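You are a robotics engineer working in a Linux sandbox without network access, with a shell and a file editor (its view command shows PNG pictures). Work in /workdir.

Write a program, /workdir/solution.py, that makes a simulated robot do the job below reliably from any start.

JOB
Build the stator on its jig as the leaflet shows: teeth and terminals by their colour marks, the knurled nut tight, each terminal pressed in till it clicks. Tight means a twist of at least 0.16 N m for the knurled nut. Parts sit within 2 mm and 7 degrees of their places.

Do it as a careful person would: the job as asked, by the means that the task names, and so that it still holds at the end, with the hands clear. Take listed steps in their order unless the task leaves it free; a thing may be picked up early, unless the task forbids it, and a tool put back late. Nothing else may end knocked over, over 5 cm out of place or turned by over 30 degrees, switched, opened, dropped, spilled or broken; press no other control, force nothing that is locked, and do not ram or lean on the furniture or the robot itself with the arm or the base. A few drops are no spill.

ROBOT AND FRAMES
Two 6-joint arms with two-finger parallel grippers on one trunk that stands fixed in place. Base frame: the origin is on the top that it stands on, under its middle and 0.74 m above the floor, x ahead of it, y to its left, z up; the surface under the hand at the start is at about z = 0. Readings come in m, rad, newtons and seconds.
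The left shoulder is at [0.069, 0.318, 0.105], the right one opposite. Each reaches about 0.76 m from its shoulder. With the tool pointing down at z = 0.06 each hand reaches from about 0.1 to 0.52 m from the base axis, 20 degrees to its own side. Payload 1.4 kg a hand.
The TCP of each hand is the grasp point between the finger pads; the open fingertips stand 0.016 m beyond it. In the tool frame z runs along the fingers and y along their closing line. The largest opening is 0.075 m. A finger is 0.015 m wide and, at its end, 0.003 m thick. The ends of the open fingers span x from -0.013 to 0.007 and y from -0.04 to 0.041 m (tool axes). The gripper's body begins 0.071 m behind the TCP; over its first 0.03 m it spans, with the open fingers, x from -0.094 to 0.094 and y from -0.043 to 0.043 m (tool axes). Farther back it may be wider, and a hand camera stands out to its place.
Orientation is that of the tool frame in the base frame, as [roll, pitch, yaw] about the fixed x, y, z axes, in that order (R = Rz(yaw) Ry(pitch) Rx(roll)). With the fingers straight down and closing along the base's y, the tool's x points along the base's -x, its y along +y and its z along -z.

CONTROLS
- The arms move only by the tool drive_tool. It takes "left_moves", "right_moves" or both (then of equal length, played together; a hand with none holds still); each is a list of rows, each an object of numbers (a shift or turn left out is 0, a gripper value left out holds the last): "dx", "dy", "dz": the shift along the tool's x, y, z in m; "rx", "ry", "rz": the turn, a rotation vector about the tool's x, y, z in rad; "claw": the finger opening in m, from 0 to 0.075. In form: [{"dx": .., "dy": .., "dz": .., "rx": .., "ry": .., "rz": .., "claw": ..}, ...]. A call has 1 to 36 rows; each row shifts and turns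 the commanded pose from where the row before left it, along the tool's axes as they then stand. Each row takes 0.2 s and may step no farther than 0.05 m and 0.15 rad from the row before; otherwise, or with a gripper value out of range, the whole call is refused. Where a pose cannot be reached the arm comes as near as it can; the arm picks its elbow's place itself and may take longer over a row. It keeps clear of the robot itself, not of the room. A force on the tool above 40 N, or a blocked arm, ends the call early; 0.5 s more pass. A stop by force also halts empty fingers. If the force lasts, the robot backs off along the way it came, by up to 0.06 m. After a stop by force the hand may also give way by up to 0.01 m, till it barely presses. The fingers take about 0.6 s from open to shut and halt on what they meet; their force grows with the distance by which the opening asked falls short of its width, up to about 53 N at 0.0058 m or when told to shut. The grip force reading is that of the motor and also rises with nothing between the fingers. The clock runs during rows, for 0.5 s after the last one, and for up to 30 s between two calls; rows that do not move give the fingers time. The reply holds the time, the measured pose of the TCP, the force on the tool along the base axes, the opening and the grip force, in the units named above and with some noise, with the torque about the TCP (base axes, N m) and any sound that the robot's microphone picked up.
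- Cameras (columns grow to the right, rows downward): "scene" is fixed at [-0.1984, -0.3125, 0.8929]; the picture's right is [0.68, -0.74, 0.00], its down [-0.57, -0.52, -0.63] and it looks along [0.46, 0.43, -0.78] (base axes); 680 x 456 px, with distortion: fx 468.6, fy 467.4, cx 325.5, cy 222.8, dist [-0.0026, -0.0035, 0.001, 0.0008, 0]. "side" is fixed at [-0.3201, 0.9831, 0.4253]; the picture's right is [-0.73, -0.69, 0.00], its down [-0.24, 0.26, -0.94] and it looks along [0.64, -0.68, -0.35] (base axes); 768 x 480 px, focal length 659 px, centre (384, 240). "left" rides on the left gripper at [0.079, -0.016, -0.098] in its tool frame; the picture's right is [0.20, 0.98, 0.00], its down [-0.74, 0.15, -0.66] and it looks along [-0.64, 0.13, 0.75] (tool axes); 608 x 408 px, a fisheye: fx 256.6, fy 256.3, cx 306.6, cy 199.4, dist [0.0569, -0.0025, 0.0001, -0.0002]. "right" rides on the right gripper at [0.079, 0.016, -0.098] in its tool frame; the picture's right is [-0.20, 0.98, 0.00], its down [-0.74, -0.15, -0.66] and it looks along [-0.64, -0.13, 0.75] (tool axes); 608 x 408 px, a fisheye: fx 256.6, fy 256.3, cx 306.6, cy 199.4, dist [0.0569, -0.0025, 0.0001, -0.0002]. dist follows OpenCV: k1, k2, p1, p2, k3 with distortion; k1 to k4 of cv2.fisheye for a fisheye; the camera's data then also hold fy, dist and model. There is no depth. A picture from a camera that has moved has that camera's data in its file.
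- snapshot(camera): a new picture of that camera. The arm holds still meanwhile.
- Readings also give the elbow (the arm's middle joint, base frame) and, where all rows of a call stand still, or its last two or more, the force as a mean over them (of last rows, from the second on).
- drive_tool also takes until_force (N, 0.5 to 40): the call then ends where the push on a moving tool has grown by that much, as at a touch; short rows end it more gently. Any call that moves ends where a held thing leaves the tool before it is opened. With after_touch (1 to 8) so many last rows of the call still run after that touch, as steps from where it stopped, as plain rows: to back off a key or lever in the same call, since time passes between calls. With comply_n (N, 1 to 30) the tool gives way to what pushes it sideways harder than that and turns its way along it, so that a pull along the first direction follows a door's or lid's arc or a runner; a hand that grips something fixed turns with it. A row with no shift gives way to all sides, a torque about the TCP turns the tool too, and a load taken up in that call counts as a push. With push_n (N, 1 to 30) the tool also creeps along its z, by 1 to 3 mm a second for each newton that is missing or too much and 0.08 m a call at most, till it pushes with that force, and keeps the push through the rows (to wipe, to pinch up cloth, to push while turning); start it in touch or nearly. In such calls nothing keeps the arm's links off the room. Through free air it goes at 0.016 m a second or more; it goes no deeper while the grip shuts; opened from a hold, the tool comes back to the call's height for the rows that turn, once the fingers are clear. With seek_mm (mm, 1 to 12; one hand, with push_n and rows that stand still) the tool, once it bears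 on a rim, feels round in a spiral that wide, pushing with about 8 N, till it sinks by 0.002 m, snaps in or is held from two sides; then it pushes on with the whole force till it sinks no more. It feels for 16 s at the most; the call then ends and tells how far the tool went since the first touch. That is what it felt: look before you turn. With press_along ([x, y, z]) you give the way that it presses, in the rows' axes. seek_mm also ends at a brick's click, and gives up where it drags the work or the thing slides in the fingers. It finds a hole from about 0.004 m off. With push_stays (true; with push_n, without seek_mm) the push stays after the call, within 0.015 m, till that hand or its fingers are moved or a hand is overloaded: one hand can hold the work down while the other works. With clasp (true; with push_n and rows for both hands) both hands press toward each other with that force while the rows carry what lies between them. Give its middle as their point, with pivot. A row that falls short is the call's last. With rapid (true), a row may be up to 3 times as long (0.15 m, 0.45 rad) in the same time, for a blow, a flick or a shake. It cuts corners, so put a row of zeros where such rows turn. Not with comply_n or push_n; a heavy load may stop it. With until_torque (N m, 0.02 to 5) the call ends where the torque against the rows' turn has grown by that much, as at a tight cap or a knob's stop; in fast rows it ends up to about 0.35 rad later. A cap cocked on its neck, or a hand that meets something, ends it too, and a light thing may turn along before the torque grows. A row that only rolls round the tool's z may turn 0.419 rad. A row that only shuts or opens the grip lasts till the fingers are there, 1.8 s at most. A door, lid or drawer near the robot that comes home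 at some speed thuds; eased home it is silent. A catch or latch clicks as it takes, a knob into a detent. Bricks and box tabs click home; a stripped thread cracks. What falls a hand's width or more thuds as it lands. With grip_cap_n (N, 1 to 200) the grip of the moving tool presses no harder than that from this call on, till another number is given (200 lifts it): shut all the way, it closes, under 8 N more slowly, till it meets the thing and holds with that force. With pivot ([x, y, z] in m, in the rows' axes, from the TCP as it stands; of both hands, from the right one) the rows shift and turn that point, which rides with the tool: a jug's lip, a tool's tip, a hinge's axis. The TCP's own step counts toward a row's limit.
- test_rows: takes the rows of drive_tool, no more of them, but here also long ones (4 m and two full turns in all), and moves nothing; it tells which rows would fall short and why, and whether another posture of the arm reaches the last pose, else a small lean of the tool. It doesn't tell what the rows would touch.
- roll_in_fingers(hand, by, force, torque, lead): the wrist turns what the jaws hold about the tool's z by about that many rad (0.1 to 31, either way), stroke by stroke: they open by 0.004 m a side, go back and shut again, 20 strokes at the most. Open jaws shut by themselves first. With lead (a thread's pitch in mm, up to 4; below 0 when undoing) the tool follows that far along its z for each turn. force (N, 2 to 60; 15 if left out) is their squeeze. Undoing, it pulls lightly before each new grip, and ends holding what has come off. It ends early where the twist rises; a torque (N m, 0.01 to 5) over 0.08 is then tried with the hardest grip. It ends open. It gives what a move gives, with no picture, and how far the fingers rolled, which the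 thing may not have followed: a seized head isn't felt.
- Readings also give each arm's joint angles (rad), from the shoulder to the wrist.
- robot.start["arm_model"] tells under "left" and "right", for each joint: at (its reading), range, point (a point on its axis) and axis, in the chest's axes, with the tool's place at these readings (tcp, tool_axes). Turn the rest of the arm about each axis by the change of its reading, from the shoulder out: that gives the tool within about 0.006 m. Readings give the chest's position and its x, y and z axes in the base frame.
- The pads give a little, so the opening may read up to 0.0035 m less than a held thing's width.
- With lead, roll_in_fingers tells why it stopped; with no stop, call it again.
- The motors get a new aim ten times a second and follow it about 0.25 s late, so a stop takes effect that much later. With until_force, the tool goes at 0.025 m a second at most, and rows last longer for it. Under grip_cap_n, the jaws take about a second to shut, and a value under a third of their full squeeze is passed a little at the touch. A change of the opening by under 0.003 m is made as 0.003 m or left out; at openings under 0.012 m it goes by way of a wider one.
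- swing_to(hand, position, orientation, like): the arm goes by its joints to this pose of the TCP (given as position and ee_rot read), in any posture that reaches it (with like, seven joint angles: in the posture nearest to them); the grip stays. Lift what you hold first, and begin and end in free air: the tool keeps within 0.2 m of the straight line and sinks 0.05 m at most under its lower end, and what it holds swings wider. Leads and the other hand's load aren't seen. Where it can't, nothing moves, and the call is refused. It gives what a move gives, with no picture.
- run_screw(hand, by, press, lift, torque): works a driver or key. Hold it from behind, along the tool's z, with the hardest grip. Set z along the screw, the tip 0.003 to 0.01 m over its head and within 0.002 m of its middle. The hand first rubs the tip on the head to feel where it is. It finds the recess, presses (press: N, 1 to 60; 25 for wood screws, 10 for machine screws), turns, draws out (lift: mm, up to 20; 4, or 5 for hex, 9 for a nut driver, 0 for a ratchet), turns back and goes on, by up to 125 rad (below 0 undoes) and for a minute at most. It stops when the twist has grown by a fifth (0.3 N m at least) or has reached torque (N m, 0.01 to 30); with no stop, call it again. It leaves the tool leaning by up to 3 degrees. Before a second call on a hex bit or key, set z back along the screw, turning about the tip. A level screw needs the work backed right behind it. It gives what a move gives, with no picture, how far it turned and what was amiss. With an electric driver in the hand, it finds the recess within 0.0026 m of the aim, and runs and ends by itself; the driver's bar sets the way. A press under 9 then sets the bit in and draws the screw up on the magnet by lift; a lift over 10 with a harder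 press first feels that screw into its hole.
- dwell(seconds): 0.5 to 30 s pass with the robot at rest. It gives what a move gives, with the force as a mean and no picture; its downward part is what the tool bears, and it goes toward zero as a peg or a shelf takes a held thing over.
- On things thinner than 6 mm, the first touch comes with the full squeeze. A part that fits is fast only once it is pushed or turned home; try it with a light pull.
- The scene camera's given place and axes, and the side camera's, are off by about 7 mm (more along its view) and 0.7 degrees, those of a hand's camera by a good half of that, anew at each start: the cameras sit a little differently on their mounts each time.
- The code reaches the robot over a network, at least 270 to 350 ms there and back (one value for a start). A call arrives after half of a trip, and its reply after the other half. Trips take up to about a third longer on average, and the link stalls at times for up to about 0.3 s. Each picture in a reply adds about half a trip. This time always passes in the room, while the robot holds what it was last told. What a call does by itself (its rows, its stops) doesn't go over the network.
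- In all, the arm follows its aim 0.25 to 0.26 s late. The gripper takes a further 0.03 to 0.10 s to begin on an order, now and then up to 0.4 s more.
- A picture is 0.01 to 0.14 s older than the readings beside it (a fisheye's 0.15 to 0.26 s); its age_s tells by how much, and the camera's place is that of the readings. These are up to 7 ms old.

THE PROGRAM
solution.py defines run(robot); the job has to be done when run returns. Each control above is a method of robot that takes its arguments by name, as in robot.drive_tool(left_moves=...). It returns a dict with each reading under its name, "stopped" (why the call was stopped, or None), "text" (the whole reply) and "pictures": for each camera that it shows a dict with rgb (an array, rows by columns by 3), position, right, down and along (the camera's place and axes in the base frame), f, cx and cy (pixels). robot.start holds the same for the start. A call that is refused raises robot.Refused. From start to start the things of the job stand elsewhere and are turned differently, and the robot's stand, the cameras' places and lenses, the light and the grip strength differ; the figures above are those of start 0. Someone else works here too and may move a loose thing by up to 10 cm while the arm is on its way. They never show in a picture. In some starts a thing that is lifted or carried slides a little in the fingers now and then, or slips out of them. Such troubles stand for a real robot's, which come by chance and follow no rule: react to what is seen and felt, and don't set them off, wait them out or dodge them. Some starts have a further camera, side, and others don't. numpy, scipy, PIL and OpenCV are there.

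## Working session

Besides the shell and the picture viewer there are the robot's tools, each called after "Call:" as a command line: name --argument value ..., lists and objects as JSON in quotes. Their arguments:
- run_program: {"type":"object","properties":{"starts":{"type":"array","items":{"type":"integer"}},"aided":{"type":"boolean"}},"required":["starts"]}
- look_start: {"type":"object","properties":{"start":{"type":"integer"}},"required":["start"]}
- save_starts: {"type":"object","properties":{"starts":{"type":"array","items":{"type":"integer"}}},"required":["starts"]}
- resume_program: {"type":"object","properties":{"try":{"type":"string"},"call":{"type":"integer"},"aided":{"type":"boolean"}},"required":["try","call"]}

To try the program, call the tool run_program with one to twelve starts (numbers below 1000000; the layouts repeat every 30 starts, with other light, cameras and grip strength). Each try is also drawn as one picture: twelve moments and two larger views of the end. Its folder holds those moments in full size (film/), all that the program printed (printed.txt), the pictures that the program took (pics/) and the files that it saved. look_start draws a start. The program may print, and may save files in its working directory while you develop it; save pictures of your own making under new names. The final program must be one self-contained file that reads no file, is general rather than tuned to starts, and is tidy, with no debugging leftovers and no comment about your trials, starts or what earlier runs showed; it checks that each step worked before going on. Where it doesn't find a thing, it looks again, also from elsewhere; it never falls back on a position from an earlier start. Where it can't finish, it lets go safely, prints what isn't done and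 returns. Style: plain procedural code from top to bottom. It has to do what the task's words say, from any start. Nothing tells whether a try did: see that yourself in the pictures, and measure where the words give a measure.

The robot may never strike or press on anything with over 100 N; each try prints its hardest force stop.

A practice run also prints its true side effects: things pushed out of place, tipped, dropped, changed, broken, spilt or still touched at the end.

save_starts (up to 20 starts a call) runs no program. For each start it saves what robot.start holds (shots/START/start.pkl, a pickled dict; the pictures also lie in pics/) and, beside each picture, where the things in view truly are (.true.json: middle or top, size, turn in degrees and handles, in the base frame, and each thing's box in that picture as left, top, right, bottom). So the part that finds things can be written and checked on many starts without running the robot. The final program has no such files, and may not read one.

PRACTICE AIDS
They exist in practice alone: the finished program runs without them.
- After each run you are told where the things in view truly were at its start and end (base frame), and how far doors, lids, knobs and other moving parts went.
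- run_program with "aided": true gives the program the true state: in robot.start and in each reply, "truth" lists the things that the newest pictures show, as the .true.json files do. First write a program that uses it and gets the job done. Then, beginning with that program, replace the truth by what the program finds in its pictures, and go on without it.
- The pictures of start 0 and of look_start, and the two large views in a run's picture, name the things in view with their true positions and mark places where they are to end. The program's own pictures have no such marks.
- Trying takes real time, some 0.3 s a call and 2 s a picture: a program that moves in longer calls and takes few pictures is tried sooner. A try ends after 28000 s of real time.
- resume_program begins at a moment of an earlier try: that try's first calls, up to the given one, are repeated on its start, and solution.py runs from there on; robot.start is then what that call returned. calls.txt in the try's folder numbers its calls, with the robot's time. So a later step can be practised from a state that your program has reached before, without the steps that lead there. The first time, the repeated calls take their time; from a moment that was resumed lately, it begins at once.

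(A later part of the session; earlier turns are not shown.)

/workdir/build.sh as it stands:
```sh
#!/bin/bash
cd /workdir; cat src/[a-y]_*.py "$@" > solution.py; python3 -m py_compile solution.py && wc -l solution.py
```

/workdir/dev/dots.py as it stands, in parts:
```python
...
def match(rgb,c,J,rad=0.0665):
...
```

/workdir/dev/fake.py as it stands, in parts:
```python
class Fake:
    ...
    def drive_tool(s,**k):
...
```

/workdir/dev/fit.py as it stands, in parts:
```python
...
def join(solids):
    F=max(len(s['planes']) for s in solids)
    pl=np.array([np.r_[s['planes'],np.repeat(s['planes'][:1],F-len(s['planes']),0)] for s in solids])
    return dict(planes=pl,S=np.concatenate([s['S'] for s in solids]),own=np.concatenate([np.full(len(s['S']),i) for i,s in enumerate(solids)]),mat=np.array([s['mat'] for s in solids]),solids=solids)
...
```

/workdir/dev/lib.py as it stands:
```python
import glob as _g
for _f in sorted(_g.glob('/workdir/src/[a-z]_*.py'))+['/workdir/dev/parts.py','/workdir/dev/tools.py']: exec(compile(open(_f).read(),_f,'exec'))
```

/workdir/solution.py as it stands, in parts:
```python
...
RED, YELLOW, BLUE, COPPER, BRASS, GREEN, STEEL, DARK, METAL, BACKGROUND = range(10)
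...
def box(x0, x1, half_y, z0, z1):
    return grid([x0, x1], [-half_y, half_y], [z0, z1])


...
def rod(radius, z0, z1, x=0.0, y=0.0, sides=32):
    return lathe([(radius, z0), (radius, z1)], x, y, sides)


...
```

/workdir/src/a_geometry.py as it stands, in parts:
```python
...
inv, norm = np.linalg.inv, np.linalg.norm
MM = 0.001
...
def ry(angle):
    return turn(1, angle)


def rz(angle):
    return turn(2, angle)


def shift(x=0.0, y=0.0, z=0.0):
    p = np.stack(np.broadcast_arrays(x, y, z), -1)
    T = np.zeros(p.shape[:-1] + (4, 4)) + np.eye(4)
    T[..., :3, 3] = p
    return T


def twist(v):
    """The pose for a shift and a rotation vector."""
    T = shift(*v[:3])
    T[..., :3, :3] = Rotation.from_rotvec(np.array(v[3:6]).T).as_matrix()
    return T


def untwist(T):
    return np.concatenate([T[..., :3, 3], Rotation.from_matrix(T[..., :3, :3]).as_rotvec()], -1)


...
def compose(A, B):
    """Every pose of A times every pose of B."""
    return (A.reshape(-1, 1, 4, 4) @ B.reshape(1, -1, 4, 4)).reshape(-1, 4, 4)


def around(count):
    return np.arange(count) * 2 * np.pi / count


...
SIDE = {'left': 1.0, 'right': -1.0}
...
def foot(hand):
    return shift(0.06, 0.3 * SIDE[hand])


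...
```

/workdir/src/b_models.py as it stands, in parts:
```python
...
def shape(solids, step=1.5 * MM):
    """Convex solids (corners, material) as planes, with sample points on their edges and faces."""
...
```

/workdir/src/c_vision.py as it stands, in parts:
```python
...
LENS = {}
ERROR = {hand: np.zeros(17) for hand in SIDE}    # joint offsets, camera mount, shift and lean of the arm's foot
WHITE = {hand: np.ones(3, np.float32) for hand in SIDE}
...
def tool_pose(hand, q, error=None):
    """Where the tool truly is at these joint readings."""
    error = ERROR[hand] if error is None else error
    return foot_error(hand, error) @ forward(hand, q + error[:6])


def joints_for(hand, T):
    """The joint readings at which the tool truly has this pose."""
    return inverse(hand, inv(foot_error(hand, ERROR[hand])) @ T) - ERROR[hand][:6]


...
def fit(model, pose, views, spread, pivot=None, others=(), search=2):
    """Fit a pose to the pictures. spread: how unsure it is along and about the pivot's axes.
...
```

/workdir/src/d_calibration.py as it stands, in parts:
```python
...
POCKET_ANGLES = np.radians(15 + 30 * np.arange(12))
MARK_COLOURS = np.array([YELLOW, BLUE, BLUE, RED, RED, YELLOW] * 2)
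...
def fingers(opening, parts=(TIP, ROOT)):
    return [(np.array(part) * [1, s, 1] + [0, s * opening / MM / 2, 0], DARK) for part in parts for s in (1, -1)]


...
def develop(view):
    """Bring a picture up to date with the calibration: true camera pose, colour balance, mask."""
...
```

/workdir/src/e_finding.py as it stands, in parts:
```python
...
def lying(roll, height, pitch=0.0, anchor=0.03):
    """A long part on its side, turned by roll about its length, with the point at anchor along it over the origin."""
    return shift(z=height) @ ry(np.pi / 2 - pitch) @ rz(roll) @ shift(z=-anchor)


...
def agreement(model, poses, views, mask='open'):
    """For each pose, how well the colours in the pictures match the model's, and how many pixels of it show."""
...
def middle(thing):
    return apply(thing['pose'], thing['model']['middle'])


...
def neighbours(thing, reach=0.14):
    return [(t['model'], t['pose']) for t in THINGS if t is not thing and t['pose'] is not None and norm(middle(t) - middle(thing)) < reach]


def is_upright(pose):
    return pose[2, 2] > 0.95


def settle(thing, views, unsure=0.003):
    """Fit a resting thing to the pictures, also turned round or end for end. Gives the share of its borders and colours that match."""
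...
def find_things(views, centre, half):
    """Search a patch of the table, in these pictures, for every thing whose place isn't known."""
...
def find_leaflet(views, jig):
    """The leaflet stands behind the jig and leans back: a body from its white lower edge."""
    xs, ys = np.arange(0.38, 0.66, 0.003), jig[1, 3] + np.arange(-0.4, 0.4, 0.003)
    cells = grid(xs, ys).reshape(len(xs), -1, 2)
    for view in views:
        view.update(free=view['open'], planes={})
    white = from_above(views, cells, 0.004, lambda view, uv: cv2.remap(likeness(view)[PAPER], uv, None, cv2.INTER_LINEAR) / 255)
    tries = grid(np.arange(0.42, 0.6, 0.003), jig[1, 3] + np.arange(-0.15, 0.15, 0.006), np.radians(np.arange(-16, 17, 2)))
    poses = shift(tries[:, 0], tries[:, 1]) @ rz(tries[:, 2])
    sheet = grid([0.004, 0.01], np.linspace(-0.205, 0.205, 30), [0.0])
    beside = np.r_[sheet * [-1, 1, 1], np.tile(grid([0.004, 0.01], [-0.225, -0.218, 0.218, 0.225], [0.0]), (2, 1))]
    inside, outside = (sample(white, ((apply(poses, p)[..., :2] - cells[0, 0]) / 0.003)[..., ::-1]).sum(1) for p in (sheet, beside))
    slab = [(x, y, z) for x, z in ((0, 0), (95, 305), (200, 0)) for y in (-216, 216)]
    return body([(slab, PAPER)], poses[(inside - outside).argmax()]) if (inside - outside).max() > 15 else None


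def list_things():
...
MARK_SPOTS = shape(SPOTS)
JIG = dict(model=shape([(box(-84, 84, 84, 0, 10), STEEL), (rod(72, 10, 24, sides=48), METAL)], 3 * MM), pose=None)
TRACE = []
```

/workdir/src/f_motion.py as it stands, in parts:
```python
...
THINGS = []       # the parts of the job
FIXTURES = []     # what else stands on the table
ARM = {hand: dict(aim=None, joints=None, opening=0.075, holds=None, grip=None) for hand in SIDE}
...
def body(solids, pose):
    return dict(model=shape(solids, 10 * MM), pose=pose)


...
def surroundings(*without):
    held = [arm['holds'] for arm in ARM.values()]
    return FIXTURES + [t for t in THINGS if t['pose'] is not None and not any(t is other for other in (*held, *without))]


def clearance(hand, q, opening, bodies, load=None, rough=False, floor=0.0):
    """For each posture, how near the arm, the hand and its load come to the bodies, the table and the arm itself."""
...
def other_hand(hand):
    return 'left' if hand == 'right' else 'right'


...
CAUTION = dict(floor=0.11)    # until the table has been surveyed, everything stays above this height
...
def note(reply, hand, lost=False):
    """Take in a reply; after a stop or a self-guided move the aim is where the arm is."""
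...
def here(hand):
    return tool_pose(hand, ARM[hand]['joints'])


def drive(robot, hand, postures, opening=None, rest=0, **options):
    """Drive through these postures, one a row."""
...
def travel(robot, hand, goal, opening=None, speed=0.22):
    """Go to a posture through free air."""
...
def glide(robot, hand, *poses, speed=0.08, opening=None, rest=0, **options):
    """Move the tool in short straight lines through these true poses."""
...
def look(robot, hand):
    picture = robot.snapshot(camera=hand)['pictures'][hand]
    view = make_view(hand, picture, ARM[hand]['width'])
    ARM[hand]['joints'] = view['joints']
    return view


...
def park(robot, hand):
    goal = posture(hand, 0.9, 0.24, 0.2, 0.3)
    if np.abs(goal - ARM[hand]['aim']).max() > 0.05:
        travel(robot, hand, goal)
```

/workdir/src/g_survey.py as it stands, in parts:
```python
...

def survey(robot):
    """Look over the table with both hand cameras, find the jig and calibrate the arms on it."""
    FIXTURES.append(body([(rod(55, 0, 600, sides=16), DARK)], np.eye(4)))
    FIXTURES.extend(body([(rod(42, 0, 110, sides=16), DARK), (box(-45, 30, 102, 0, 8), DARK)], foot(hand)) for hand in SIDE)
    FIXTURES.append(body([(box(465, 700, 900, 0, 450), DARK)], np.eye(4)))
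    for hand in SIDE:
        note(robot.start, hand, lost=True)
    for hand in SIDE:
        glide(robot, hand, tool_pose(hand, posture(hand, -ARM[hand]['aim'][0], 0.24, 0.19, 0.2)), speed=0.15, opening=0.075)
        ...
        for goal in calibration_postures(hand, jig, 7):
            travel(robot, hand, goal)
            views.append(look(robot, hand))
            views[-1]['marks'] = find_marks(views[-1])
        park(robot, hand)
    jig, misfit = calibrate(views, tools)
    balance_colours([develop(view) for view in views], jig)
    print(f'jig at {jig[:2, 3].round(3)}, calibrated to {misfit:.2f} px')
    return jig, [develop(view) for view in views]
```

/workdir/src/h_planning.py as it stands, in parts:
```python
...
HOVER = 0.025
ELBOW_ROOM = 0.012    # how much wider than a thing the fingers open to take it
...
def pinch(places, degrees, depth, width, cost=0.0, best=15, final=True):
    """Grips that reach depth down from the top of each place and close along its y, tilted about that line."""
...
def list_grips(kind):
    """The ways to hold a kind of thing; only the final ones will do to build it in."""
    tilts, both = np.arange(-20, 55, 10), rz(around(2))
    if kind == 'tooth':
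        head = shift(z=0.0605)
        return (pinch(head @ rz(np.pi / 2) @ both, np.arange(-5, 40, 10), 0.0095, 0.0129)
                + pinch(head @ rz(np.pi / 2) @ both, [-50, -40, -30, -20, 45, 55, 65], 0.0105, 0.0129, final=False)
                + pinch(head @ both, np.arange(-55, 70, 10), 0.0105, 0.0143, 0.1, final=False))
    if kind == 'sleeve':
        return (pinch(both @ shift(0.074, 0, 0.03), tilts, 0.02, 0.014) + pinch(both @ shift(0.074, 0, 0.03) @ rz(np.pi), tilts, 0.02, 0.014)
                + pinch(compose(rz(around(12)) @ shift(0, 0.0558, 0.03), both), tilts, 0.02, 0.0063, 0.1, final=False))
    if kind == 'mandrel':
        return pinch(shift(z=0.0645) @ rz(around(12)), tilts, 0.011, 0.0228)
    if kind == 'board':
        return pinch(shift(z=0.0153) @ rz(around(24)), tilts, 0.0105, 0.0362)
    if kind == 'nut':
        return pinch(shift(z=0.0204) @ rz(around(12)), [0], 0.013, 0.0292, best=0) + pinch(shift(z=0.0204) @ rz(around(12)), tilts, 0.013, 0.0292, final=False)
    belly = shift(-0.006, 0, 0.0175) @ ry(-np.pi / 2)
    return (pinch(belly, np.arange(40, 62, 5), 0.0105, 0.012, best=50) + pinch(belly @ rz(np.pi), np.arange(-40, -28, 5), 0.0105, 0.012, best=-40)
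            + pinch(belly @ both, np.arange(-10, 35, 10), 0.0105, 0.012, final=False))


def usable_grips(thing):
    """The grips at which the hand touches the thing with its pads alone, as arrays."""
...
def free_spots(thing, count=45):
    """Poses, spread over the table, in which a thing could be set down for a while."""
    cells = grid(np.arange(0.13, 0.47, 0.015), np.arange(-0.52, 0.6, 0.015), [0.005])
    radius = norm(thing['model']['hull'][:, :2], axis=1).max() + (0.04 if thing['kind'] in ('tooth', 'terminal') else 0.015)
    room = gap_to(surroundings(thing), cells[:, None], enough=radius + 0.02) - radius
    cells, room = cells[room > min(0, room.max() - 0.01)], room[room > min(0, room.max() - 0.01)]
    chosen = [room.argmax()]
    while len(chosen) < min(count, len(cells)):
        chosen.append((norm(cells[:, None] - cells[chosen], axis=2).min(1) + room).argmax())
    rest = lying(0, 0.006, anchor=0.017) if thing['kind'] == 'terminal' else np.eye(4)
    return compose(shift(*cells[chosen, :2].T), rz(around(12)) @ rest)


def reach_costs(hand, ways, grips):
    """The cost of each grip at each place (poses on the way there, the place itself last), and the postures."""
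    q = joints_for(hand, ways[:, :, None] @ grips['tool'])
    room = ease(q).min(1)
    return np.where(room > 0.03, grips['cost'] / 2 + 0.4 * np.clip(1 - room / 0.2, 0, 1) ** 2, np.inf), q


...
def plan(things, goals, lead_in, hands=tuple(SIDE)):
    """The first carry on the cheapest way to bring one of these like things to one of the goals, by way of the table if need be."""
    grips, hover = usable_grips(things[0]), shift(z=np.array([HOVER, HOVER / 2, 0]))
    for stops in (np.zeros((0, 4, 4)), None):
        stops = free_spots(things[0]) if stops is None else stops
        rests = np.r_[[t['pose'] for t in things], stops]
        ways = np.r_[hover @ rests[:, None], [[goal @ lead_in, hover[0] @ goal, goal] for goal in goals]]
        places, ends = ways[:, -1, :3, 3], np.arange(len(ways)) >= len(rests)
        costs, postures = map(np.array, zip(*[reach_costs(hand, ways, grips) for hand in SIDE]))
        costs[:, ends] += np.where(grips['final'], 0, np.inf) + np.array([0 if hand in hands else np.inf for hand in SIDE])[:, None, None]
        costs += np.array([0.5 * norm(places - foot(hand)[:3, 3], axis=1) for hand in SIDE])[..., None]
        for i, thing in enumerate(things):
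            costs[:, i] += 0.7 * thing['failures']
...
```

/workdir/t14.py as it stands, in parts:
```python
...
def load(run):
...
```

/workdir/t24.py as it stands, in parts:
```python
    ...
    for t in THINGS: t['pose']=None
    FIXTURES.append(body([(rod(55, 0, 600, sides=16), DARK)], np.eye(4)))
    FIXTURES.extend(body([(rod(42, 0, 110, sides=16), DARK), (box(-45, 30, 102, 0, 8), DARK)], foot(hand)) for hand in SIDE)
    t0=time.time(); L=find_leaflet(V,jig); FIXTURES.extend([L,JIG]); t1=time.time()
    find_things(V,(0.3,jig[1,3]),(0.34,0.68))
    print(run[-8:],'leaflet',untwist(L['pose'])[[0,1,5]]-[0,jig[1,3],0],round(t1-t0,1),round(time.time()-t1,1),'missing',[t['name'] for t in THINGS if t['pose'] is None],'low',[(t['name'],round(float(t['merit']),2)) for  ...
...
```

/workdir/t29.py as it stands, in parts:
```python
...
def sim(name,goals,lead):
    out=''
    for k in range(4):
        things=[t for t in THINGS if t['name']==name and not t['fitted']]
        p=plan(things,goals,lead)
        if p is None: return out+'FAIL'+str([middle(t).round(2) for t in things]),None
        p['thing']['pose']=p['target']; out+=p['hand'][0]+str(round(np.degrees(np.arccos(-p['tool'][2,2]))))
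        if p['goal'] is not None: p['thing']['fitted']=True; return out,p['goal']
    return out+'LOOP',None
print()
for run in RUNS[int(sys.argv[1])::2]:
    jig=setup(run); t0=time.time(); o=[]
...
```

```bash
cd /workdir && python3 - <<'EOF'
s=open('/workdir/src/h_planning.py').read()
s=s.replace("""0.0105, 0.0143, 0.1, final=False))""","""0.0105, 0.0143, 0.1, final=False)
                + [grip for up, x, top, depth, width in TOOTH_FACES
                   for grip in pinch(shift(x, 0, 0.036) @ rz(up) @ ry(np.pi / 2) @ shift(z=top) @ both, np.arange(-50, 55, 10), depth, width, 0.15, final=False)])""")
s=s.replace("PAD = ","""TOOTH_FACES = [(0, 0, 0.0127, 0.01, 0.0255), (np.pi, 0, 0.0087, 0.012, 0.0146),    # turn, offset, top, depth and width of a hold on each side
               (np.pi / 2, 0.002, 0.0127, 0.017, 0.0214), (-np.pi / 2, 0.002, 0.0127, 0.017, 0.0214)]
PAD = """)
s=s.replace("(pinch(belly, np.arange(40, 62, 5), 0.0105, 0.012, best=50) + pinch(belly @ rz(np.pi), np.arange(-40, -28, 5)","(pinch(belly @ rz(np.pi), np.arange(40, 62, 5), 0.0105, 0.012, best=50) + pinch(belly, np.arange(-40, -28, 5)")
s=s.replace("""    rest = lying(0, 0.006, anchor=0.017) if thing['kind'] == 'terminal' else np.eye(4)
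    return compose(shift(*cells[chosen, :2].T), rz(around(12)) @ rest)""","""    rests = [lying(0, 0.006, anchor=0.017) if thing['kind'] == 'terminal' else np.eye(4)]
    if thing['kind'] == 'tooth' and not is_upright(thing['pose']):
        rests.append(max((lying(*side) for side in TOOTH_SIDES), key=lambda rest: rest[2, :3] @ thing['pose'][2, :3]))
    return compose(shift(*cells[chosen, :2].T), compose(rz(around(12)), np.array(rests)))""")
s=s.replace("stops = free_spots(things[0]) if","stops = free_spots(min(things, key=lambda t: t['pose'][2, 2])) if")
open('/workdir/src/h_planning.py','w').write(s)
s=open('t29.py').read()
s=s.replace("if p is None: return out+'FAIL'+str([middle(t).round(2) for t in things]),None","""if p is None:
            t=things[0]; G=usable_grips(t); hv=shift(z=np.array([HOVER,HOVER/2,0]))
            for h in SIDE:
                c,q=reach_costs(h,(hv@t['pose'])[None],G); ok=np.isfinite(c[0])
                if ok.any(): out+=f' [{h} ik {ok.sum()} gap '+str(np.sort([clearance(h,q[0][:,g],G['width'][g]+ELBOW_ROOM,surroundings(t),floor=-.01).min() for g in np.nonzero(ok)[0]])[::-1][:4]*1e3)+']'
            return out+'FAIL'+str([middle(t).round(2) for t in things]),None""")
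open('t29.py','w').write(s)
EOF
export OMP_NUM_THREADS=1 OPENBLAS_NUM_THREADS=1; (python3 t29.py 0 > /tmp/a.txt & python3 t29.py 1 > /tmp/b.txt; wait); cat /tmp/a.txt; tail -n +2 /tmp/b.txt
```

```text
red tooth 138 127 10; red tooth 138 127 10; red tooth 138 127 10; red tooth 138 127 10; red terminal 18 18 8; sleeve 224 60 20; mandrel 96 96 96; board 192 192 192; nut 108 108 12; 
_start0 0.23 11 l15 l15 l15 r25l15 l15 l5 l15 l35 l15 l15 l15 l15 | S l30 M l10 B l20 N l30l0 T r100l50 T l80l50 T r80l50
_start2 0.03 13 r15 l15 l5 r15r15 l15 r15 l15 r15 r5 l25 r5 r45l15 | S l30 M l10 B r20 N r0l0 T r100r50 T r80r50 T r80r50
_start4 -0.17 20 r15 r25 r25r15 l15r15 r15 r5 r15 r15 r5 r15 r15 r70r50r15 | S l30 M r20 B r20 N r0 T r50 T r50 T r100r50
_start7 -0.18 13 r15 r15 r15r15 r55r15 r15 r15 r15 r15 r15 r15 r15 r100r50r15 | S l30 M r10 B r10 N r0 T r50 T r70r50 T r100r50
start10 0.23 12 l15 l15 r35  [left ik 35 gap [-2.6416 -2.6534 -3.3331 -3.3992]] [right ik 6 gap [-2.8333 -3.9567 -4.1195 -5.1559]]FAIL[array([0.34, 0.12, 0.02])] l15 l15 l15 r15l15 l5 l15 l15 r15l15 | S l0 M l10 B l20 N r0l0 T r80l50 T r50 T r100l50
start13 0.03 12 l5 l5 r15 r15r5 r15 l15 l25 r15r15 l15 l15 r15 l100l55l15 | S l30 M r20 B r20 N r0 T  [right ik 8 gap [-29.5458 -32.3245 -33.6744 -35.5263]]FAIL[array([ 0.14, -0.25,  0.01])] T r90r50 T r50
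start15 -0.18 6 r15 r15 r15r15  [left ik 6 gap [-10.31   -30.6023 -81.673  -89.8722]] [right ik 12 gap [ 0.9198 -1.7275 -2.2964 -2.3545]]FAIL[array([ 0.42, -0.19,  0.01])] r5 r35 r35 l35 r15 r15 r35 r25r15 | S l30 M r10 B r20 N r0 T r100r50 T r50 T r50
start17 0.02 8 l15 r15 r15 l5 r15 l15 l15 l50l15 r15 l15 r25 l25l15 | S l30 M l10 B r20 N r0 T r80r50 T r50 T r80r50
_start1 0.23 12 l15 l5 l15 l25l15 l15 l15 l15 l35 l15 l15 r15l15  [left ik 36 gap [-0.4604 -5.762  -7.7509 -7.8209]] [right ik 8 gap [-23.2156 -26.9874 -28.2768 -28.469 ]]FAIL[array([0.11, 0.36, 0.03])] | S l30 M l10 B l20 N l20l0 T r100l50 T r120l50 T r100l50
_start3 0.03 15 l15 l15 r5 r20r15 l15 l15 r15 r45r15 l15 l15 l25 r100r50r15 | S l10 M l10 B r20 N r0 T r90r50 T r50 T r80r50
_start6 -0.22 36 r15 r15 r15 r45r15 r5 r15 r35 r100r55r15 r15 r5 r25 r100r55r15 | S l30 M r10 B r20 N r0 T r90r50 T r45 T r100r45
_start8 0.02 9 r15 r15 l15 r55r5 l15 l15 l25 r50r15 r5 l5 l15 r5 | S l10 M l10 B r20 N r0 T  [right ik 8 gap [-21.0042 -25.3318 -28.1477 -28.2398]]FAIL[array([ 0.14, -0.3 ,  0.01])] T r90r50 T r90r50
start12 0.23 16 l15 l15 l15 l5l15 l15 l15 l15 r35 l15 l15 l15 r130r55l15 | S l0 M l10 B l20 N l20l0 T l50 T l80l50 T r80l50
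start14 -0.07 21 r15 r15 l15 l40r5 l25 r15 r15 l15 r15 r15 l35l15 r100l40l15 | S l20 M l20 B r20 N r0 T r50 T r50 T r50
start16 0.22 12 l15 r15l15 r50l15 l20l15 l15 l15 r35 l50l15 l15 l15 l15 l15 | S l10 M l10 B l20 N l40l0 T l50 T r50 T l100l50
start19 -0.17 25 r15 r15 r5 r15r15 r15 l35 r55r15 r65r15 r15 r15 r55r15 l40r15 | S l20 M l30 B r10 N r0 T r50 T r80r50 T r50
```

```bash
cd /workdir && cat > dev/spy.py <<'EOF'
import pickle, time, os, json
np.set_printoptions(precision=4, suppress=True, linewidth=200)
_LOG=open('debug.txt','w',buffering=1)
def dbg(*a):
    print(f'[{SPY.n}]',*[round(float(x),3) if isinstance(x,(float,np.floating)) else x for x in a],file=_LOG)
def mm(T):
    v=untwist(T); return f"({' '.join(f'{x*1e3:.1f}' for x in v[:3])} | {' '.join(f'{x:.1f}' for x in np.degrees(v[3:]))})"
class Spy:
    def __init__(s,robot):
        global SPY; SPY=s
        s.r=robot; s.start=robot.start; s.Refused=robot.Refused; s.n=0; s.log=[]; s.last=robot.start; s.loud=False; s.truth=None
    def __getattr__(s,name):
        def call(**k):
            r=getattr(s.r,name)(**k); s.n+=1
            if name=='snapshot':
                h=k['camera']; s.log.append(dict(h=h,pic=r['pictures'][h],truth=r.get('truth'),r=s.last,name='',n=s.n,state=state())); s.truth=r.get('truth')
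            else:
                if 't' in r: s.last=r
                extra={a:b for a,b in r.items() if not a.startswith(('left_','right_','chest')) and 'joints allow' not in a and a not in ('t','text','pictures','truth') and b is not None}
                if extra or s.loud:
                    h=k.get('hand') or ('left' if 'left_moves' in k else 'right')
                    dbg('  call',name,h,{a:b for a,b in k.items() if 'moves' not in a},'t',r.get('t'),'F',r.get(h+'_ft_force'),'w',r.get(h+'_grip_width'),extra)
            return r
        return call
def state():
    return dict(n=SPY.n,ERROR={h:e.copy() for h,e in ERROR.items()},WHITE=dict(WHITE),LENS=dict(LENS),jig=JIG['pose'],
        things=[{k:v for k,v in t.items() if k!='model'} for t in THINGS],leaflet=LEAFLET['pose'],
        arm={h:dict(a,reply=None,holds=None if a['holds'] is None else [t is a['holds'] for t in THINGS].index(True)) for h,a in ARM.items()})
def restore(S):
    ERROR.update(S['ERROR']); WHITE.update(S['WHITE']); LENS.update(S['LENS']); JIG['pose']=S['jig']; LEAFLET['pose']=S['leaflet']
    if not THINGS: list_things()
    for t,u in zip(THINGS,S['things']): t.update(u)
    FIXTURES[:]=robot_fixtures()+[JIG,LEAFLET]; CAUTION['floor']=-0.002
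    for h,a in S['arm'].items(): ARM[h].update(a,holds=None if a['holds'] is None else THINGS[a['holds']])
def checkpoint(name):
    pickle.dump(state(),open(f'ck_{SPY.n}.pkl','wb')); dbg('== checkpoint',name,'t',SPY.last.get('t'))
def resumed():
    """state of the run that is being resumed, if any"""
    f='/workdir/dev/resume.json'
    if SPY.start['t']<1: return False
    S=pickle.load(open(json.load(open(f))['ck'],'rb')); restore(S); SPY.n=S['n']; return True
def save_log(): pickle.dump(SPY.log,open('log.pkl','wb'))
EOF
python3 - <<'EOF'
s=open('/workdir/src/e_finding.py').read()
s=s.replace('''    slab = [(x, y, z) for x, z in ((0, 0), (95, 305), (200, 0)) for y in (-216, 216)]
    return body([(slab, PAPER)], poses[(inside - outside).argmax()]) if (inside - outside).max() > 15 else None''','''    return poses[(inside - outside).argmax()] if (inside - outside).max() > 15 else None''')
s=s.replace("a body from its white lower edge","its pose, from its white lower edge")
s=s.replace("TRACE = []","LEAFLET = dict(model=shape([([(x, y, z) for x, z in ((0, 0), (95, 305), (200, 0)) for y in (-216, 216)], PAPER)], 10 * MM), pose=None)\nTRACE = []")
open('/workdir/src/e_finding.py','w').write(s)
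s=open('/workdir/src/g_survey.py').read()
s=s.replace('''    FIXTURES.append(body([(rod(55, 0, 600, sides=16), DARK)], np.eye(4)))
    FIXTURES.extend(body([(rod(42, 0, 110, sides=16), DARK), (box(-45, 30, 102, 0, 8), DARK)], foot(hand)) for hand in SIDE)
    FIXTURES.append(body([(box(465, 700, 900, 0, 450), DARK)], np.eye(4)))
''','''    FIXTURES[:] = robot_fixtures() + [body([(box(465, 700, 900, 0, 450), DARK)], np.eye(4))]
''')
s=s.replace('def survey(robot):','''def robot_fixtures():
    feet = [body([(rod(42, 0, 110, sides=16), DARK), (box(-45, 30, 102, 0, 8), DARK)], foot(hand)) for hand in SIDE]
    return [body([(rod(55, 0, 600, sides=16), DARK)], np.eye(4))] + feet


def survey(robot):''')
s=s.replace('''    return jig, [develop(view) for view in views]
''','''    views = [develop(view) for view in views]
    JIG['pose'], LEAFLET['pose'] = jig, find_leaflet(views, jig)
    FIXTURES[:] = robot_fixtures() + [JIG, FIXTURES[-1] if LEAFLET['pose'] is None else LEAFLET]
    list_things()
    find_things(views, (0.3, jig[1, 3]), (0.34, 0.68))
    CAUTION['floor'] = -0.002
    return jig, views
''')
open('/workdir/src/g_survey.py','w').write(s)
for f in ('t24.py',):
    s=open(f).read(); s=s.replace("L=find_leaflet(V,jig);","LEAFLET['pose']=find_leaflet(V,jig); L=LEAFLET;"); open(f,'w').write(s)
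EOF
cat > src/i_handling.py <<'EOF'
# ---------------------------------------------------------------- taking and putting down

def home_in(robot, hand, pose, within=0.8 * MM, tries=2, speed=0.05):
    """Move to a pose, and make up for where the soft arm has come to rest."""
    aim = pose
    for _ in range(1 + tries):
        reply = glide(robot, hand, aim, speed=speed, rest=1)
        miss = pose @ inv(here(hand))
        dbg('   home', mm(inv(pose) @ here(hand)))
        if reply['stopped'] or not within < norm((pose - here(hand))[:3, 3]) < 0.008:
            break
        aim = miss @ aim
    return reply


def set_opening(robot, hand, opening, **options):
    return drive(robot, hand, ARM[hand]['aim'][None], opening, rest=1, **options)


def inspect(robot, hand, thing):
    """Look at a resting thing from close by and bring its pose up to date. False if it isn't there."""
    view, before = look(robot, hand), thing['pose']
    support, share = settle(thing, [view], 0.005)
    dbg('inspect', thing['name'], support, share, mm(inv(before) @ thing['pose']))
    if support < 0.25 or share < 0.55:
        thing['pose'] = before
        return False
    return True


def regard_load(hand, view, unsure=1.0):
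    """Measure how the thing lies in the fingers. Gives the share of its borders and of its colours that match."""
    arm = ARM[hand]
    model, spread = arm['holds']['model'], unsure * np.array([0.0015, 0.0006, 0.0015, 0.012, 0.05, 0.015])
    pose, support = fit(model, view['tool'] @ arm['grip'], [view], spread, view['tool'] @ shift(z=0.011))
    dbg('load', support, mm(inv(view['tool'] @ arm['grip']) @ pose))
    arm['grip'] = inv(view['tool']) @ pose
    return support, agreement(model, pose[None], [view])[0][0]


def pick(robot, step):
    """Take a thing as planned. False if it lies otherwise than was thought, or isn't held."""
    hand, thing, arm = step['hand'], step['thing'], ARM[step['hand']]
    park(robot, other_hand(hand))
    planned = thing['pose']
    travel(robot, hand, joints_for(hand, shift(z=HOVER) @ planned @ step['tool']), step['width'] + ELBOW_ROOM)
    if not inspect(robot, hand, thing):
        return False
    grasp = thing['pose'] @ step['tool']
    glide(robot, hand, shift(z=0.6 * HOVER) @ grasp, speed=0.05)
    home_in(robot, hand, grasp)
    inspect(robot, hand, thing)
    arm.update(holds=thing, grip=inv(here(hand)) @ thing['pose'])
    dbg('grip off', mm(arm['grip'] @ step['tool']))
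    reply = set_opening(robot, hand, 0.0)
    dbg('shut', reply[hand + '_grip_width'], reply[hand + '_grip_force'], reply[hand + '_ft_force'])
    slip = untwist(arm['grip'] @ step['tool'])
    arm['grip'] = twist(slip * [1, 0, 1, 0, 1, 0]) @ inv(step['tool'])
    glide(robot, hand, shift(z=HOVER) @ grasp, speed=0.06, rest=1)
    dbg('lifted', regard_load(hand, look(robot, hand)), arm['width'], arm['reply'][hand + '_ft_force'])
    return True


def let_go(robot, hand, widen=0.008):
    """Open the fingers and rise from the thing."""
    arm = ARM[hand]
    arm['holds']['pose'] = here(hand) @ arm['grip']
    set_opening(robot, hand, arm['width'] + 0.002 + widen)
    arm['holds'] = None
    glide(robot, hand, shift(z=HOVER) @ here(hand), speed=0.06, rest=1)


def locate_jig(hand, view, goal):
    """A goal on the jig as this picture shows it, from the colour marks."""
    others = [(t['model'], t['pose']) for t in THINGS if t['fitted']]
    others += [(ARM[hand]['holds']['model'], view['tool'] @ ARM[hand]['grip'])] if ARM[hand]['holds'] else []
    jig, support = fit(MARK_SPOTS, JIG['pose'], [view], [0.002, 0.002, 0.0015, 0.006, 0.006, 0.008], goal, others)
    dbg('jig', support, mm(inv(goal) @ jig @ inv(JIG['pose']) @ goal))
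    return jig @ inv(JIG['pose']) @ goal
EOF
cat > dev/e7.py <<'EOF'
def put_down(robot,hand,target):
    arm=ARM[hand]
    travel(robot,hand,joints_for(hand,shift(z=HOVER)@target@inv(arm['grip'])))
    regard_load(hand,look(robot,hand))
    r=glide(robot,hand,shift(z=-0.002)@target@inv(arm['grip']),speed=0.03,rest=1)
    dbg('down',mm(inv(target)@here(hand)@arm['grip']),r[hand+'_ft_force'])
    t=arm['holds']; let_go(robot,hand); t['pose']=target; inspect(robot,hand,t)
def insert(robot,hand,goal):
    arm=ARM[hand]; F=hand+'_ft_force'
    travel(robot,hand,joints_for(hand,goal@shift(0.025,0,0.025)@inv(arm['grip'])))
    v=look(robot,hand); regard_load(hand,v); g=locate_jig(hand,v,goal)
    r=glide(robot,hand,g@shift(0.022,0,0.013)@inv(arm['grip']),g@shift(0,0,0.012)@inv(arm['grip']),speed=0.04,rest=1)
    v=look(robot,hand); regard_load(hand,v,0.3); g=locate_jig(hand,v,goal)
    dbg('above',mm(inv(g)@here(hand)@arm['grip']),r[F])
    r=home_in(robot,hand,g@shift(0,0,0.0105)@inv(arm['grip']),within=0.4*MM)
    v=look(robot,hand); regard_load(hand,v,0.3); g=locate_jig(hand,v,goal)
    dbg('above2',mm(inv(g)@here(hand)@arm['grip']),r[F])
    checkpoint('above')
    aim=tool_pose(hand,arm['aim'])
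    r=glide(robot,hand,shift(z=-0.014)@aim,speed=0.02,rest=1)
    off=inv(g)@here(hand)@arm['grip']; dbg('down',mm(off),r[F])
    if off[2,3]>0.003:
        robot.loud=True
        d=(here(hand)[:3,:3].T@[0,0,-1]).tolist()
        r=note(robot.drive_tool(**{hand+'_moves':[dict(dx=0.)]*2},push_n=10,seek_mm=3,press_along=d),hand,lost=True)
        robot.loud=False
        dbg('seek',mm(inv(g)@here(hand)@arm['grip']),r[F])
    v=look(robot,hand); regard_load(hand,v,1); g=locate_jig(hand,v,goal)
    dbg('seen',mm(inv(g)@here(hand)@arm['grip']))
    t=arm['holds']; let_go(robot,hand); t['fitted']=True
    v=look(robot,hand); g=locate_jig(hand,v,goal)
    P,s=fit(t['model'],t['pose'],[v],[.002,.002,.002,.03,.03,.03],others=neighbours(t)); dbg('END',s,mm(inv(g)@P)); t['pose']=goal
def run(robot):
    robot=Spy(robot)
    try:
        if not resumed():
            survey(robot); checkpoint('survey')
        for c in range(3):
            goals=[JIG['pose']@rz(a)@shift(0.039,0,0.0154) for a,m in zip(POCKET_ANGLES,MARK_COLOURS) if m==c]
            for k in range(7):
                things=[t for t in THINGS if t['kind']=='tooth' and t['colour']==c and not t['fitted'] and t['pose'] is not None]
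                if not things: break
                step=plan(things,goals,shift(0.025,0,0.025))
                if not step: break
                dbg('PLAN',step['hand'],step['thing']['name'],middle(step['thing']).round(3),step['grip'],step['goal'])
                if not pick(robot,step): return
                if step['goal'] is None: put_down(robot,step['hand'],step['target'])
                else: insert(robot,step['hand'],goals.pop(step['goal']))
            if c==1: return
    finally: save_log()
EOF
./build.sh dev/spy.py dev/e7.py
```

```text
1446 solution.py
```

Call:
run_program --starts '[0,2]' --aided true

```text
start 0: the program ran to its end; ended at 191 s after 92 calls; force stops 0; side effects: none; picture: runs/010_start0/film.png
truly, at the start (base frame, m): red wound tooth middle [0.349, 0.102, 0.031], turned -34.0 degrees; red wound tooth middle [0.156, 0.506, 0.031], turned -48.0 degrees; yellow wound tooth middle [0.073, 0.072, 0.031], turned -67.0 degrees; yellow wound tooth middle [0.341, 0.345, 0.031], turned 34.0 degrees; blue wound tooth middle [0.482, 0.086, 0.031], turned 68.0 degrees; blue wound tooth middle [0.455, 0.284, 0.031], turned 31.0 degrees; red wound tooth middle [0.454, 0.381, 0.031], turned 131.0 degrees; red wound tooth middle [0.522, -0.056, 0.031], turned -151.0 degrees; yellow wound tooth middle [0.169, 0.434, 0.031], turned -169.0 degrees; yellow wound tooth middle [0.328, 0.014, 0.031], turned 7.0 degrees; blue wound tooth middle [0.461, 0.336, 0.031], turned -91.0 degrees; blue wound tooth middle [0.411, 0.129, 0.031], turned -113.0 degrees; stator sleeve middle [0.381, 0.62, 0.015], turned 32.0 degrees; centring mandrel middle [0.448, 0.461, 0.041], turned -89.0 degrees; connection board middle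 [0.417, -0.02, 0.008], turned -85.0 degrees; knurled nut middle [0.341, -0.177, 0.01], turned -69.0 degrees
truly, at the end (base frame, m): red wound tooth middle [0.375, 0.082, 0.011], turned 163.0 degrees; red wound tooth middle [0.346, 0.119, 0.01], turned -70.0 degrees; yellow wound tooth middle [0.073, 0.072, 0.031], turned -67.0 degrees; yellow wound tooth middle [0.341, 0.345, 0.031], turned 34.0 degrees; blue wound tooth middle [0.482, 0.086, 0.031], turned 68.0 degrees; blue wound tooth middle [0.455, 0.284, 0.031], turned 31.0 degrees; red wound tooth middle [0.454, 0.381, 0.031], turned 131.0 degrees; red wound tooth middle [0.522, -0.056, 0.031], turned -151.0 degrees; yellow wound tooth middle [0.169, 0.434, 0.031], turned -169.0 degrees; yellow wound tooth middle [0.328, 0.014, 0.031], turned 7.0 degrees; blue wound tooth middle [0.461, 0.336, 0.031], turned -91.0 degrees; blue wound tooth middle [0.411, 0.129, 0.031], turned -113.0 degrees; stator sleeve middle [0.381, 0.62, 0.015], turned 32.0 degrees; centring mandrel middle [0.448, 0.461, 0.041], turned -89.0 degrees; connection board middle [0.417, -0.02, 0.008], turned -85.0 degrees; knurled nut middle [0.341, -0.177, 0.01], turned -69.0 degrees
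jig at [0.295 0.232], calibrated to 0.45 px

start 2: the program ran to its end; ended at 235 s after 115 calls; force stops 0; side effects: none; picture: runs/010_start2/film.png
truly, at the start (base frame, m): red wound tooth middle [0.06, -0.123, 0.031], turned -10.0 degrees; red wound tooth middle [0.368, 0.187, 0.031], turned -6.0 degrees; yellow wound tooth middle [0.406, -0.209, 0.031], turned 67.0 degrees; yellow wound tooth middle [0.134, 0.163, 0.031], turned 54.0 degrees; blue wound tooth middle [0.398, -0.113, 0.031], turned 127.0 degrees; blue wound tooth middle [0.144, 0.264, 0.031], turned -148.0 degrees; red wound tooth middle [0.371, 0.138, 0.031], turned -49.0 degrees; red wound tooth middle [0.133, -0.117, 0.031], turned 14.0 degrees; yellow wound tooth middle [0.389, 0.065, 0.031], turned 100.0 degrees; yellow wound tooth middle [0.454, -0.163, 0.031], turned 37.0 degrees; blue wound tooth middle [0.428, -0.056, 0.031], turned 51.0 degrees; blue wound tooth middle [0.395, -0.161, 0.031], turned -24.0 degrees; stator sleeve middle [0.358, 0.463, 0.015], turned -155.0 degrees; centring mandrel middle [0.405, 0.308, 0.041], turned -67.0 degrees; connection board middle [0.522, -0.323, 0.008], turned -111.0 degrees; knurled nut middle [0.354, -0.222, 0.01], turned -104.0 degrees
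truly, at the end (base frame, m): red wound tooth middle [0.06, -0.123, 0.031], turned -10.0 degrees; red wound tooth middle [0.139, 0.118, 0.01], turned -149.0 degrees; yellow wound tooth middle [0.406, -0.209, 0.031], turned 67.0 degrees; yellow wound tooth middle [0.134, 0.163, 0.031], turned 54.0 degrees; blue wound tooth middle [0.398, -0.113, 0.031], turned 127.0 degrees; blue wound tooth middle [0.144, 0.264, 0.031], turned -148.0 degrees; red wound tooth middle [0.396, 0.11, 0.011], turned 131.0 degrees; red wound tooth middle [0.301, -0.014, 0.046], turned -74.0 degrees; yellow wound tooth middle [0.389, 0.065, 0.031], turned 100.0 degrees; yellow wound tooth middle [0.454, -0.163, 0.031], turned 37.0 degrees; blue wound tooth middle [0.428, -0.056, 0.031], turned 51.0 degrees; blue wound tooth middle [0.395, -0.161, 0.031], turned -24.0 degrees; stator sleeve middle [0.358, 0.463, 0.015], turned -155.0 degrees; centring mandrel middle [0.405, 0.308, 0.041], turned -67.0 degrees; connection board middle [0.522, -0.323, 0.008], turned -111.0 degrees; knurled nut middle [0.354, -0.222, 0.01], turned -104.0 degrees
jig at [0.282 0.033], calibrated to 0.55 px
```

```bash
cd /workdir && cat runs/010_start0/debug.txt; echo; cat runs/010_start2/debug.txt
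```

```text
[65] == checkpoint survey t 118.8
[65] PLAN left red tooth [0.157 0.511 0.03 ] (np.int64(0), np.int64(2)) 2
[67] inspect red tooth 0.625 0.95 (-1.1 0.6 -0.2 | 0.1 -0.2 1.5)
[69]    home (-0.3 -0.1 -1.1 | -0.0 0.1 0.2)
[70]    home (0.7 -0.4 0.3 | -0.0 0.2 0.2)
[71]    home (0.6 0.6 1.3 | 0.2 0.2 -0.2)
[72] inspect red tooth 0.524 0.965 (-0.2 0.1 -0.2 | -0.0 -0.1 -0.2)
[72] grip off (-0.6 -0.3 -1.3 | -0.1 -0.2 0.4)
[73] shut 0.012 53.2 [1.3, 1.5, 1.2]
[75] load 0.607 (0.1 -0.1 0.3 | 0.2 -0.5 -0.4)
[75] lifted (np.float64(0.6073350822773296), np.float64(0.9745511756426782)) 0.012 [-1.4, -1.1, -2.1]
[77] load 0.481 (-0.0 -0.1 0.0 | -0.2 -0.0 -0.1)
[77] jig 0.68 (-0.2 -0.5 0.5 | -0.0 0.1 -0.1)
[79] load 0.507 (-0.0 0.0 0.0 | 0.0 -0.0 -0.0)
[79] jig 0.63 (-0.9 -0.0 0.9 | -0.1 0.0 0.2)
[79] above (-0.7 -3.4 9.2 | -0.5 0.6 -0.2) [1.1, -0.5, -0.6]
[80]    home (3.5 1.1 1.0 | -0.5 0.4 0.3)
[81]    home (0.8 0.8 1.0 | -0.1 0.2 -0.1)
[82]    home (-0.4 -0.0 -0.3 | 0.2 0.1 -0.1)
[83] load 0.538 (-0.0 -0.2 -0.0 | -0.2 0.0 -0.1)
[83] jig 0.612 (-0.7 -0.2 0.7 | -0.1 -0.1 0.0)
[83] above2 (0.2 0.7 10.8 | -0.2 -0.1 0.1) [-1.4, 0.0, -2.5]
[83] == checkpoint above t 158.9
[84] down (1.8 2.4 8.4 | 0.2 -0.4 0.1) [0.7, -0.8, 7.1]
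[85]   call drive_tool left {'push_n': 10, 'seek_mm': 3, 'press_along': [0.2606062363949773, 0.0006005124560982654, 0.9654449901143178]} t 178.7 F [0.3, 0.3, 9.6] w 0.012 {'the left tool went since the first touch': [0.0013, 0.0, -0.0002]}
[85] seek (5.2 5.0 8.2 | 2.0 -2.2 -0.3) [0.3, 0.3, 9.6]
[86] load 0.506 (-0.9 -0.3 -0.4 | -0.8 0.8 -0.1)
[86] jig 0.598 (-0.0 -1.2 0.3 | -0.2 -0.0 -0.2)
[86] seen (3.7 5.8 8.0 | 1.2 -1.4 -0.1)
[89] jig 0.579 (-0.5 -0.4 0.8 | -0.1 0.0 -0.0)
[89] END 0.122 (3.7 6.1 8.6 | 1.9 -4.4 -0.4)
[89] PLAN left red tooth [0.357 0.11  0.031] (np.int64(0), np.int64(7)) 1
[92] inspect red tooth 0.083 0.252 (-1.9 -2.1 0.1 | -0.0 0.0 -81.4)

[65] == checkpoint survey t 120.7
[65] PLAN right red tooth [ 0.131 -0.116  0.031] (np.int64(1), np.int64(2)) 2
[67] inspect red tooth 0.52 0.969 (0.3 -0.4 0.1 | 0.0 0.1 -0.3)
[69]    home (-0.6 0.2 -1.7 | 0.1 -0.1 0.1)
[70]    home (0.2 0.4 0.5 | 0.0 0.1 0.0)
[71] inspect red tooth 0.357 0.956 (0.5 -0.2 0.2 | 0.1 0.3 0.2)
[71] grip off (-0.5 -1.6 -0.7 | -0.4 -0.0 -0.2)
[72] shut 0.012 57.6 [-0.5, -0.7, 2.3]
[74] load 0.469 (-1.4 0.3 -0.8 | 0.9 1.4 -0.5)
[74] lifted (np.float64(0.4692349110673461), np.float64(0.96866434934049)) 0.012 [-1.0, 1.0, -3.0]
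[76] load 0.427 (0.1 -0.4 -0.1 | -0.9 0.1 -0.6)
[76] jig 0.767 (0.7 -0.7 0.9 | 0.1 -0.0 0.1)
[78] load 0.428 (0.0 0.1 0.0 | 0.1 -0.0 0.0)
[78] jig 0.733 (-0.1 -1.3 0.8 | -0.0 -0.0 0.2)
[78] above (2.6 -2.8 9.1 | -0.5 0.1 0.1) [-1.3, -1.5, -3.5]
[79]    home (2.5 -0.9 1.1 | -0.1 0.5 -0.2)
[80]    home (0.6 -0.8 1.8 | 0.2 0.3 0.2)
[81]    home (0.8 -0.1 1.6 | 0.4 0.1 0.1)
[82] load 0.464 (0.0 -0.0 -0.1 | -0.0 0.0 0.0)
[82] jig 0.72 (-0.1 -1.0 1.0 | -0.0 0.1 0.2)
[82] above2 (0.8 -0.8 8.3 | -0.1 -0.3 -0.1) [-0.8, -0.6, -2.6]
[82] == checkpoint above t 162.4
[83] down (0.3 0.8 -1.0 | 0.2 -0.4 -0.2) [1.6, 1.8, 0.7]
[84] load 0.389 (-0.1 0.1 0.0 | -0.0 0.1 0.8)
[84] jig 0.68 (0.2 -0.8 0.8 | 0.0 0.1 0.2)
[84] seen (0.4 0.6 -0.8 | 0.1 -0.3 0.6)
[87] jig 0.752 (0.3 -1.1 1.1 | -0.0 0.0 0.2)
[87] END 0.462 (0.4 1.0 -1.2 | 0.3 -0.2 1.0)
[87] PLAN left red tooth [0.353 0.199 0.031] (np.int64(0), np.int64(7)) 1
[90] inspect red tooth 0.552 0.968 (-0.6 -1.5 1.2 | 0.1 -0.2 0.1)
[92]    home (0.9 1.4 -1.9 | -0.2 -0.1 0.0)
[93]    home (1.5 -0.2 0.7 | 0.1 -0.1 0.0)
[94]    home (-0.8 -0.9 1.4 | 0.2 -0.0 0.1)
[95] inspect red tooth 0.437 0.966 (0.2 0.7 0.7 | 0.0 -0.0 -0.5)
[95] grip off (1.0 1.2 -2.4 | -0.0 0.1 0.5)
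[96] shut 0.012 58.1 [-0.5, 1.6, 0.5]
[98] load 0.449 (-1.2 0.8 -0.3 | 0.0 1.1 -1.0)
[98] lifted (np.float64(0.44890463991623253), np.float64(0.9650145745653476)) 0.012 [-1.3, -0.1, -2.1]
[100] load 0.423 (0.2 -0.4 -0.3 | -0.3 -0.1 -0.4)
[100] jig 0.622 (-0.0 -0.1 0.5 | 0.2 -0.1 -0.1)
[102] load 0.455 (-0.1 0.2 -0.1 | 0.1 0.1 -0.0)
[102] jig 0.503 (-0.1 -1.4 1.2 | 0.1 -0.1 0.2)
[102] above (2.3 1.5 10.0 | 0.1 -0.3 -0.4) [-1.0, 0.8, -1.6]
[103]    home (0.7 1.6 0.9 | -0.2 0.2 0.3)
[104]    home (-0.2 0.9 1.2 | -0.2 0.1 0.1)
[105]    home (-1.0 -1.1 0.3 | -0.1 -0.2 -0.4)
[106] load 0.431 (0.0 -0.1 -0.1 | -0.1 -0.0 -0.1)
[106] jig 0.524 (0.2 -0.7 1.4 | 0.1 -0.0 -0.0)
[106] above2 (-0.6 -2.0 10.0 | -0.5 -0.2 0.4) [-0.6, 0.8, -1.3]
[106] == checkpoint above t 202.5
[107] down (-2.0 -1.5 8.6 | -0.3 0.8 0.3) [0.0, -1.1, 6.6]
[108]   call drive_tool left {'push_n': 10, 'seek_mm': 3, 'press_along': [0.25957317412674025, -0.004012631998727321, 0.9657151060526141]} t 222.1 F [-0.9, -0.3, 11.2] w 0.012 {'the left tool went since the first touch': [0.0004, 0.0004, 0.0]}
[108] seek (-4.1 -2.3 8.1 | 0.1 2.8 0.2) [-0.9, -0.3, 11.2]
[109] load 0.454 (1.1 -0.1 -0.2 | 0.2 -0.9 -0.2)
[109] jig 0.508 (0.1 -0.7 0.0 | 0.2 -0.2 0.2)
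[109] seen (-2.5 -2.3 9.3 | 0.2 1.9 -0.1)
[112] jig 0.542 (-0.7 -1.6 1.4 | -0.0 0.1 0.1)
[112] END 0.027 (-2.1 -1.3 8.0 | 0.6 1.0 -0.4)
[112] PLAN left red tooth [0.358 0.15  0.032] (np.int64(0), np.int64(6)) 0
[115] inspect red tooth 0.079 0.242 (8.5 -3.0 -0.0 | 0.0 -0.0 167.5)
```

```bash
cd /workdir && cat dev/e4.py | head -60; cat runs/006_start0/printed.txt | head -50 | cut -c1-220
```

```text
def aim(h,target,dist,az,tilt,roll=0.0,off=-0.25):
    R=rz(az)@ry(-tilt)@rz(roll)@DOWN
    d=R@np.array([off,0,1.0]); d/=np.linalg.norm(d)
    c=np.array(target)-d*dist
    return c-R@CAMP[h],R
def run(robot):
    init(robot)
    TT=[np.array(t['centre']) for t in robot.start['truth'] if 'tooth' in t['name'] or 'mandrel' in t['name']]
    def go(h,p,R,claw=None,pic=True,**k):
        m=margin(h,np.array(p),R)
        if m<0.01: print('skip',h,p,m); return
        r=goq(robot,h,p,R,claw=claw,pad=1)
        if pic: snap(robot,h,r,**k)
        return r
    go('right',[0.33,-0.3,0.17],ry(-0.1)@DOWN,pic=False)
    go('left',[0.25,0.55,0.2],rz(0.9)@ry(-0.3)@DOWN,pic=False)
    go('left',[0.3,0.3,0.22],ry(-0.3)@DOWN,pic=False)
    Rl=rz(-np.pi/2)@ry(-0.95)@DOWN
    go('left',[0.22,0.04,0.25],Rl,pic=False)
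    for yaw,claw in ((0,0.013),(np.pi/2,0.03)):
        R=rz(yaw)@DOWN
        r=go('right',np.array([0.24,-0.09,0.33])+R@WT-[0,0,0.0],R,claw=claw,pic=False)
        snap(robot,'left',r,name='hand')
    go('left',[0.3,0.3,0.25],ry(-0.5)@DOWN,pic=False)
    go('right',[0.33,-0.3,0.2],ry(-0.5)@DOWN,claw=0.075,pic=False)
    def shot(h,name,t,dist,tilt,off,daz=(0,)):
        az0=np.arctan2(t[1]-0.3*SIDE[h],t[0]-0.06)
        for da in daz:
            p,R=aim(h,t,dist,az0+da,tilt,off=off); c=p+R@CAMP[h]
            if min(np.hypot(*(c-x)[:2]) for x in TT)<0.05 and c[2]<0.11: print('near',name); continue
            if min(np.hypot(*(p-x)[:2]) for x in TT)<0.07 and p[2]<0.09: print('near tcp',name); continue
            if margin(h,p,R)<0.01: print('far',name); continue
            up=p+[0,0,max(0,0.135-min(c[2],p[2]))]
            if margin(h,up,R)<0.01: print('far up',name); continue
            go(h,up,R,pic=False); go(h,p,R,name=name); go(h,up,R,pic=False)
    for t in ((0.349,0.102),(0.341,0.345),(0.411,0.129),(0.455,0.284),(0.169,0.434),(0.156,0.506)):
        shot('left','tooth',(*t,0.03),0.1,0.8,-0.4,(-0.5,0.5))
    shot('left','mandrel',(0.448,0.461,0.045),0.14,0.8,-0.4)
    shot('left','sleeve',(0.381,0.62,0.015),0.16,0.7,-0.4)
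    shot('left','sleeve',(0.381,0.62,0.015),0.19,0.1,-0.4)
    shot('left','jig',(0.285,0.235,0.02),0.11,0.7,-0.4)
    shot('left','jig',(0.285,0.235,0.02),0.16,0.0,-0.4,(0,0.8))
    go('left',[0.3,0.3,0.25],ry(-0.5)@DOWN,pic=False)
    shot('right','board',(0.417,-0.02,0.01),0.11,0.8,-0.35,(-0.4,))
    shot('right','board',(0.417,-0.02,0.01),0.19,0.2,-0.35,(-0.4,))
    shot('right','nut',(0.341,-0.177,0.01),0.09,0.85,-0.3)
    shot('right','holder',(0.27,-0.135,0.01),0.11,0.8,-0.35)
    shot('right','term',(0.165,-0.035,0.005),0.08,0.8,-0.25)
    save()
skip right [ 0.24   -0.076   0.1638] -0.2971944901923447
skip right [ 0.24   -0.076   0.1638] -0.2971944901923447
skip right [ 0.4482 -0.016   0.14  ] -1
skip right [ 0.4482 -0.016   0.095 ] -1
skip right [ 0.4482 -0.016   0.14  ] -1
skip left [0.3908 0.6525 0.14  ] -1
skip left [0.3908 0.6525 0.0801] -1
skip left [0.3908 0.6525 0.14  ] -1
skip left [0.4694 0.4873 0.14  ] -1
skip left [0.4694 0.4873 0.1351] -1
skip left [0.4694 0.4873 0.14  ] -1
```

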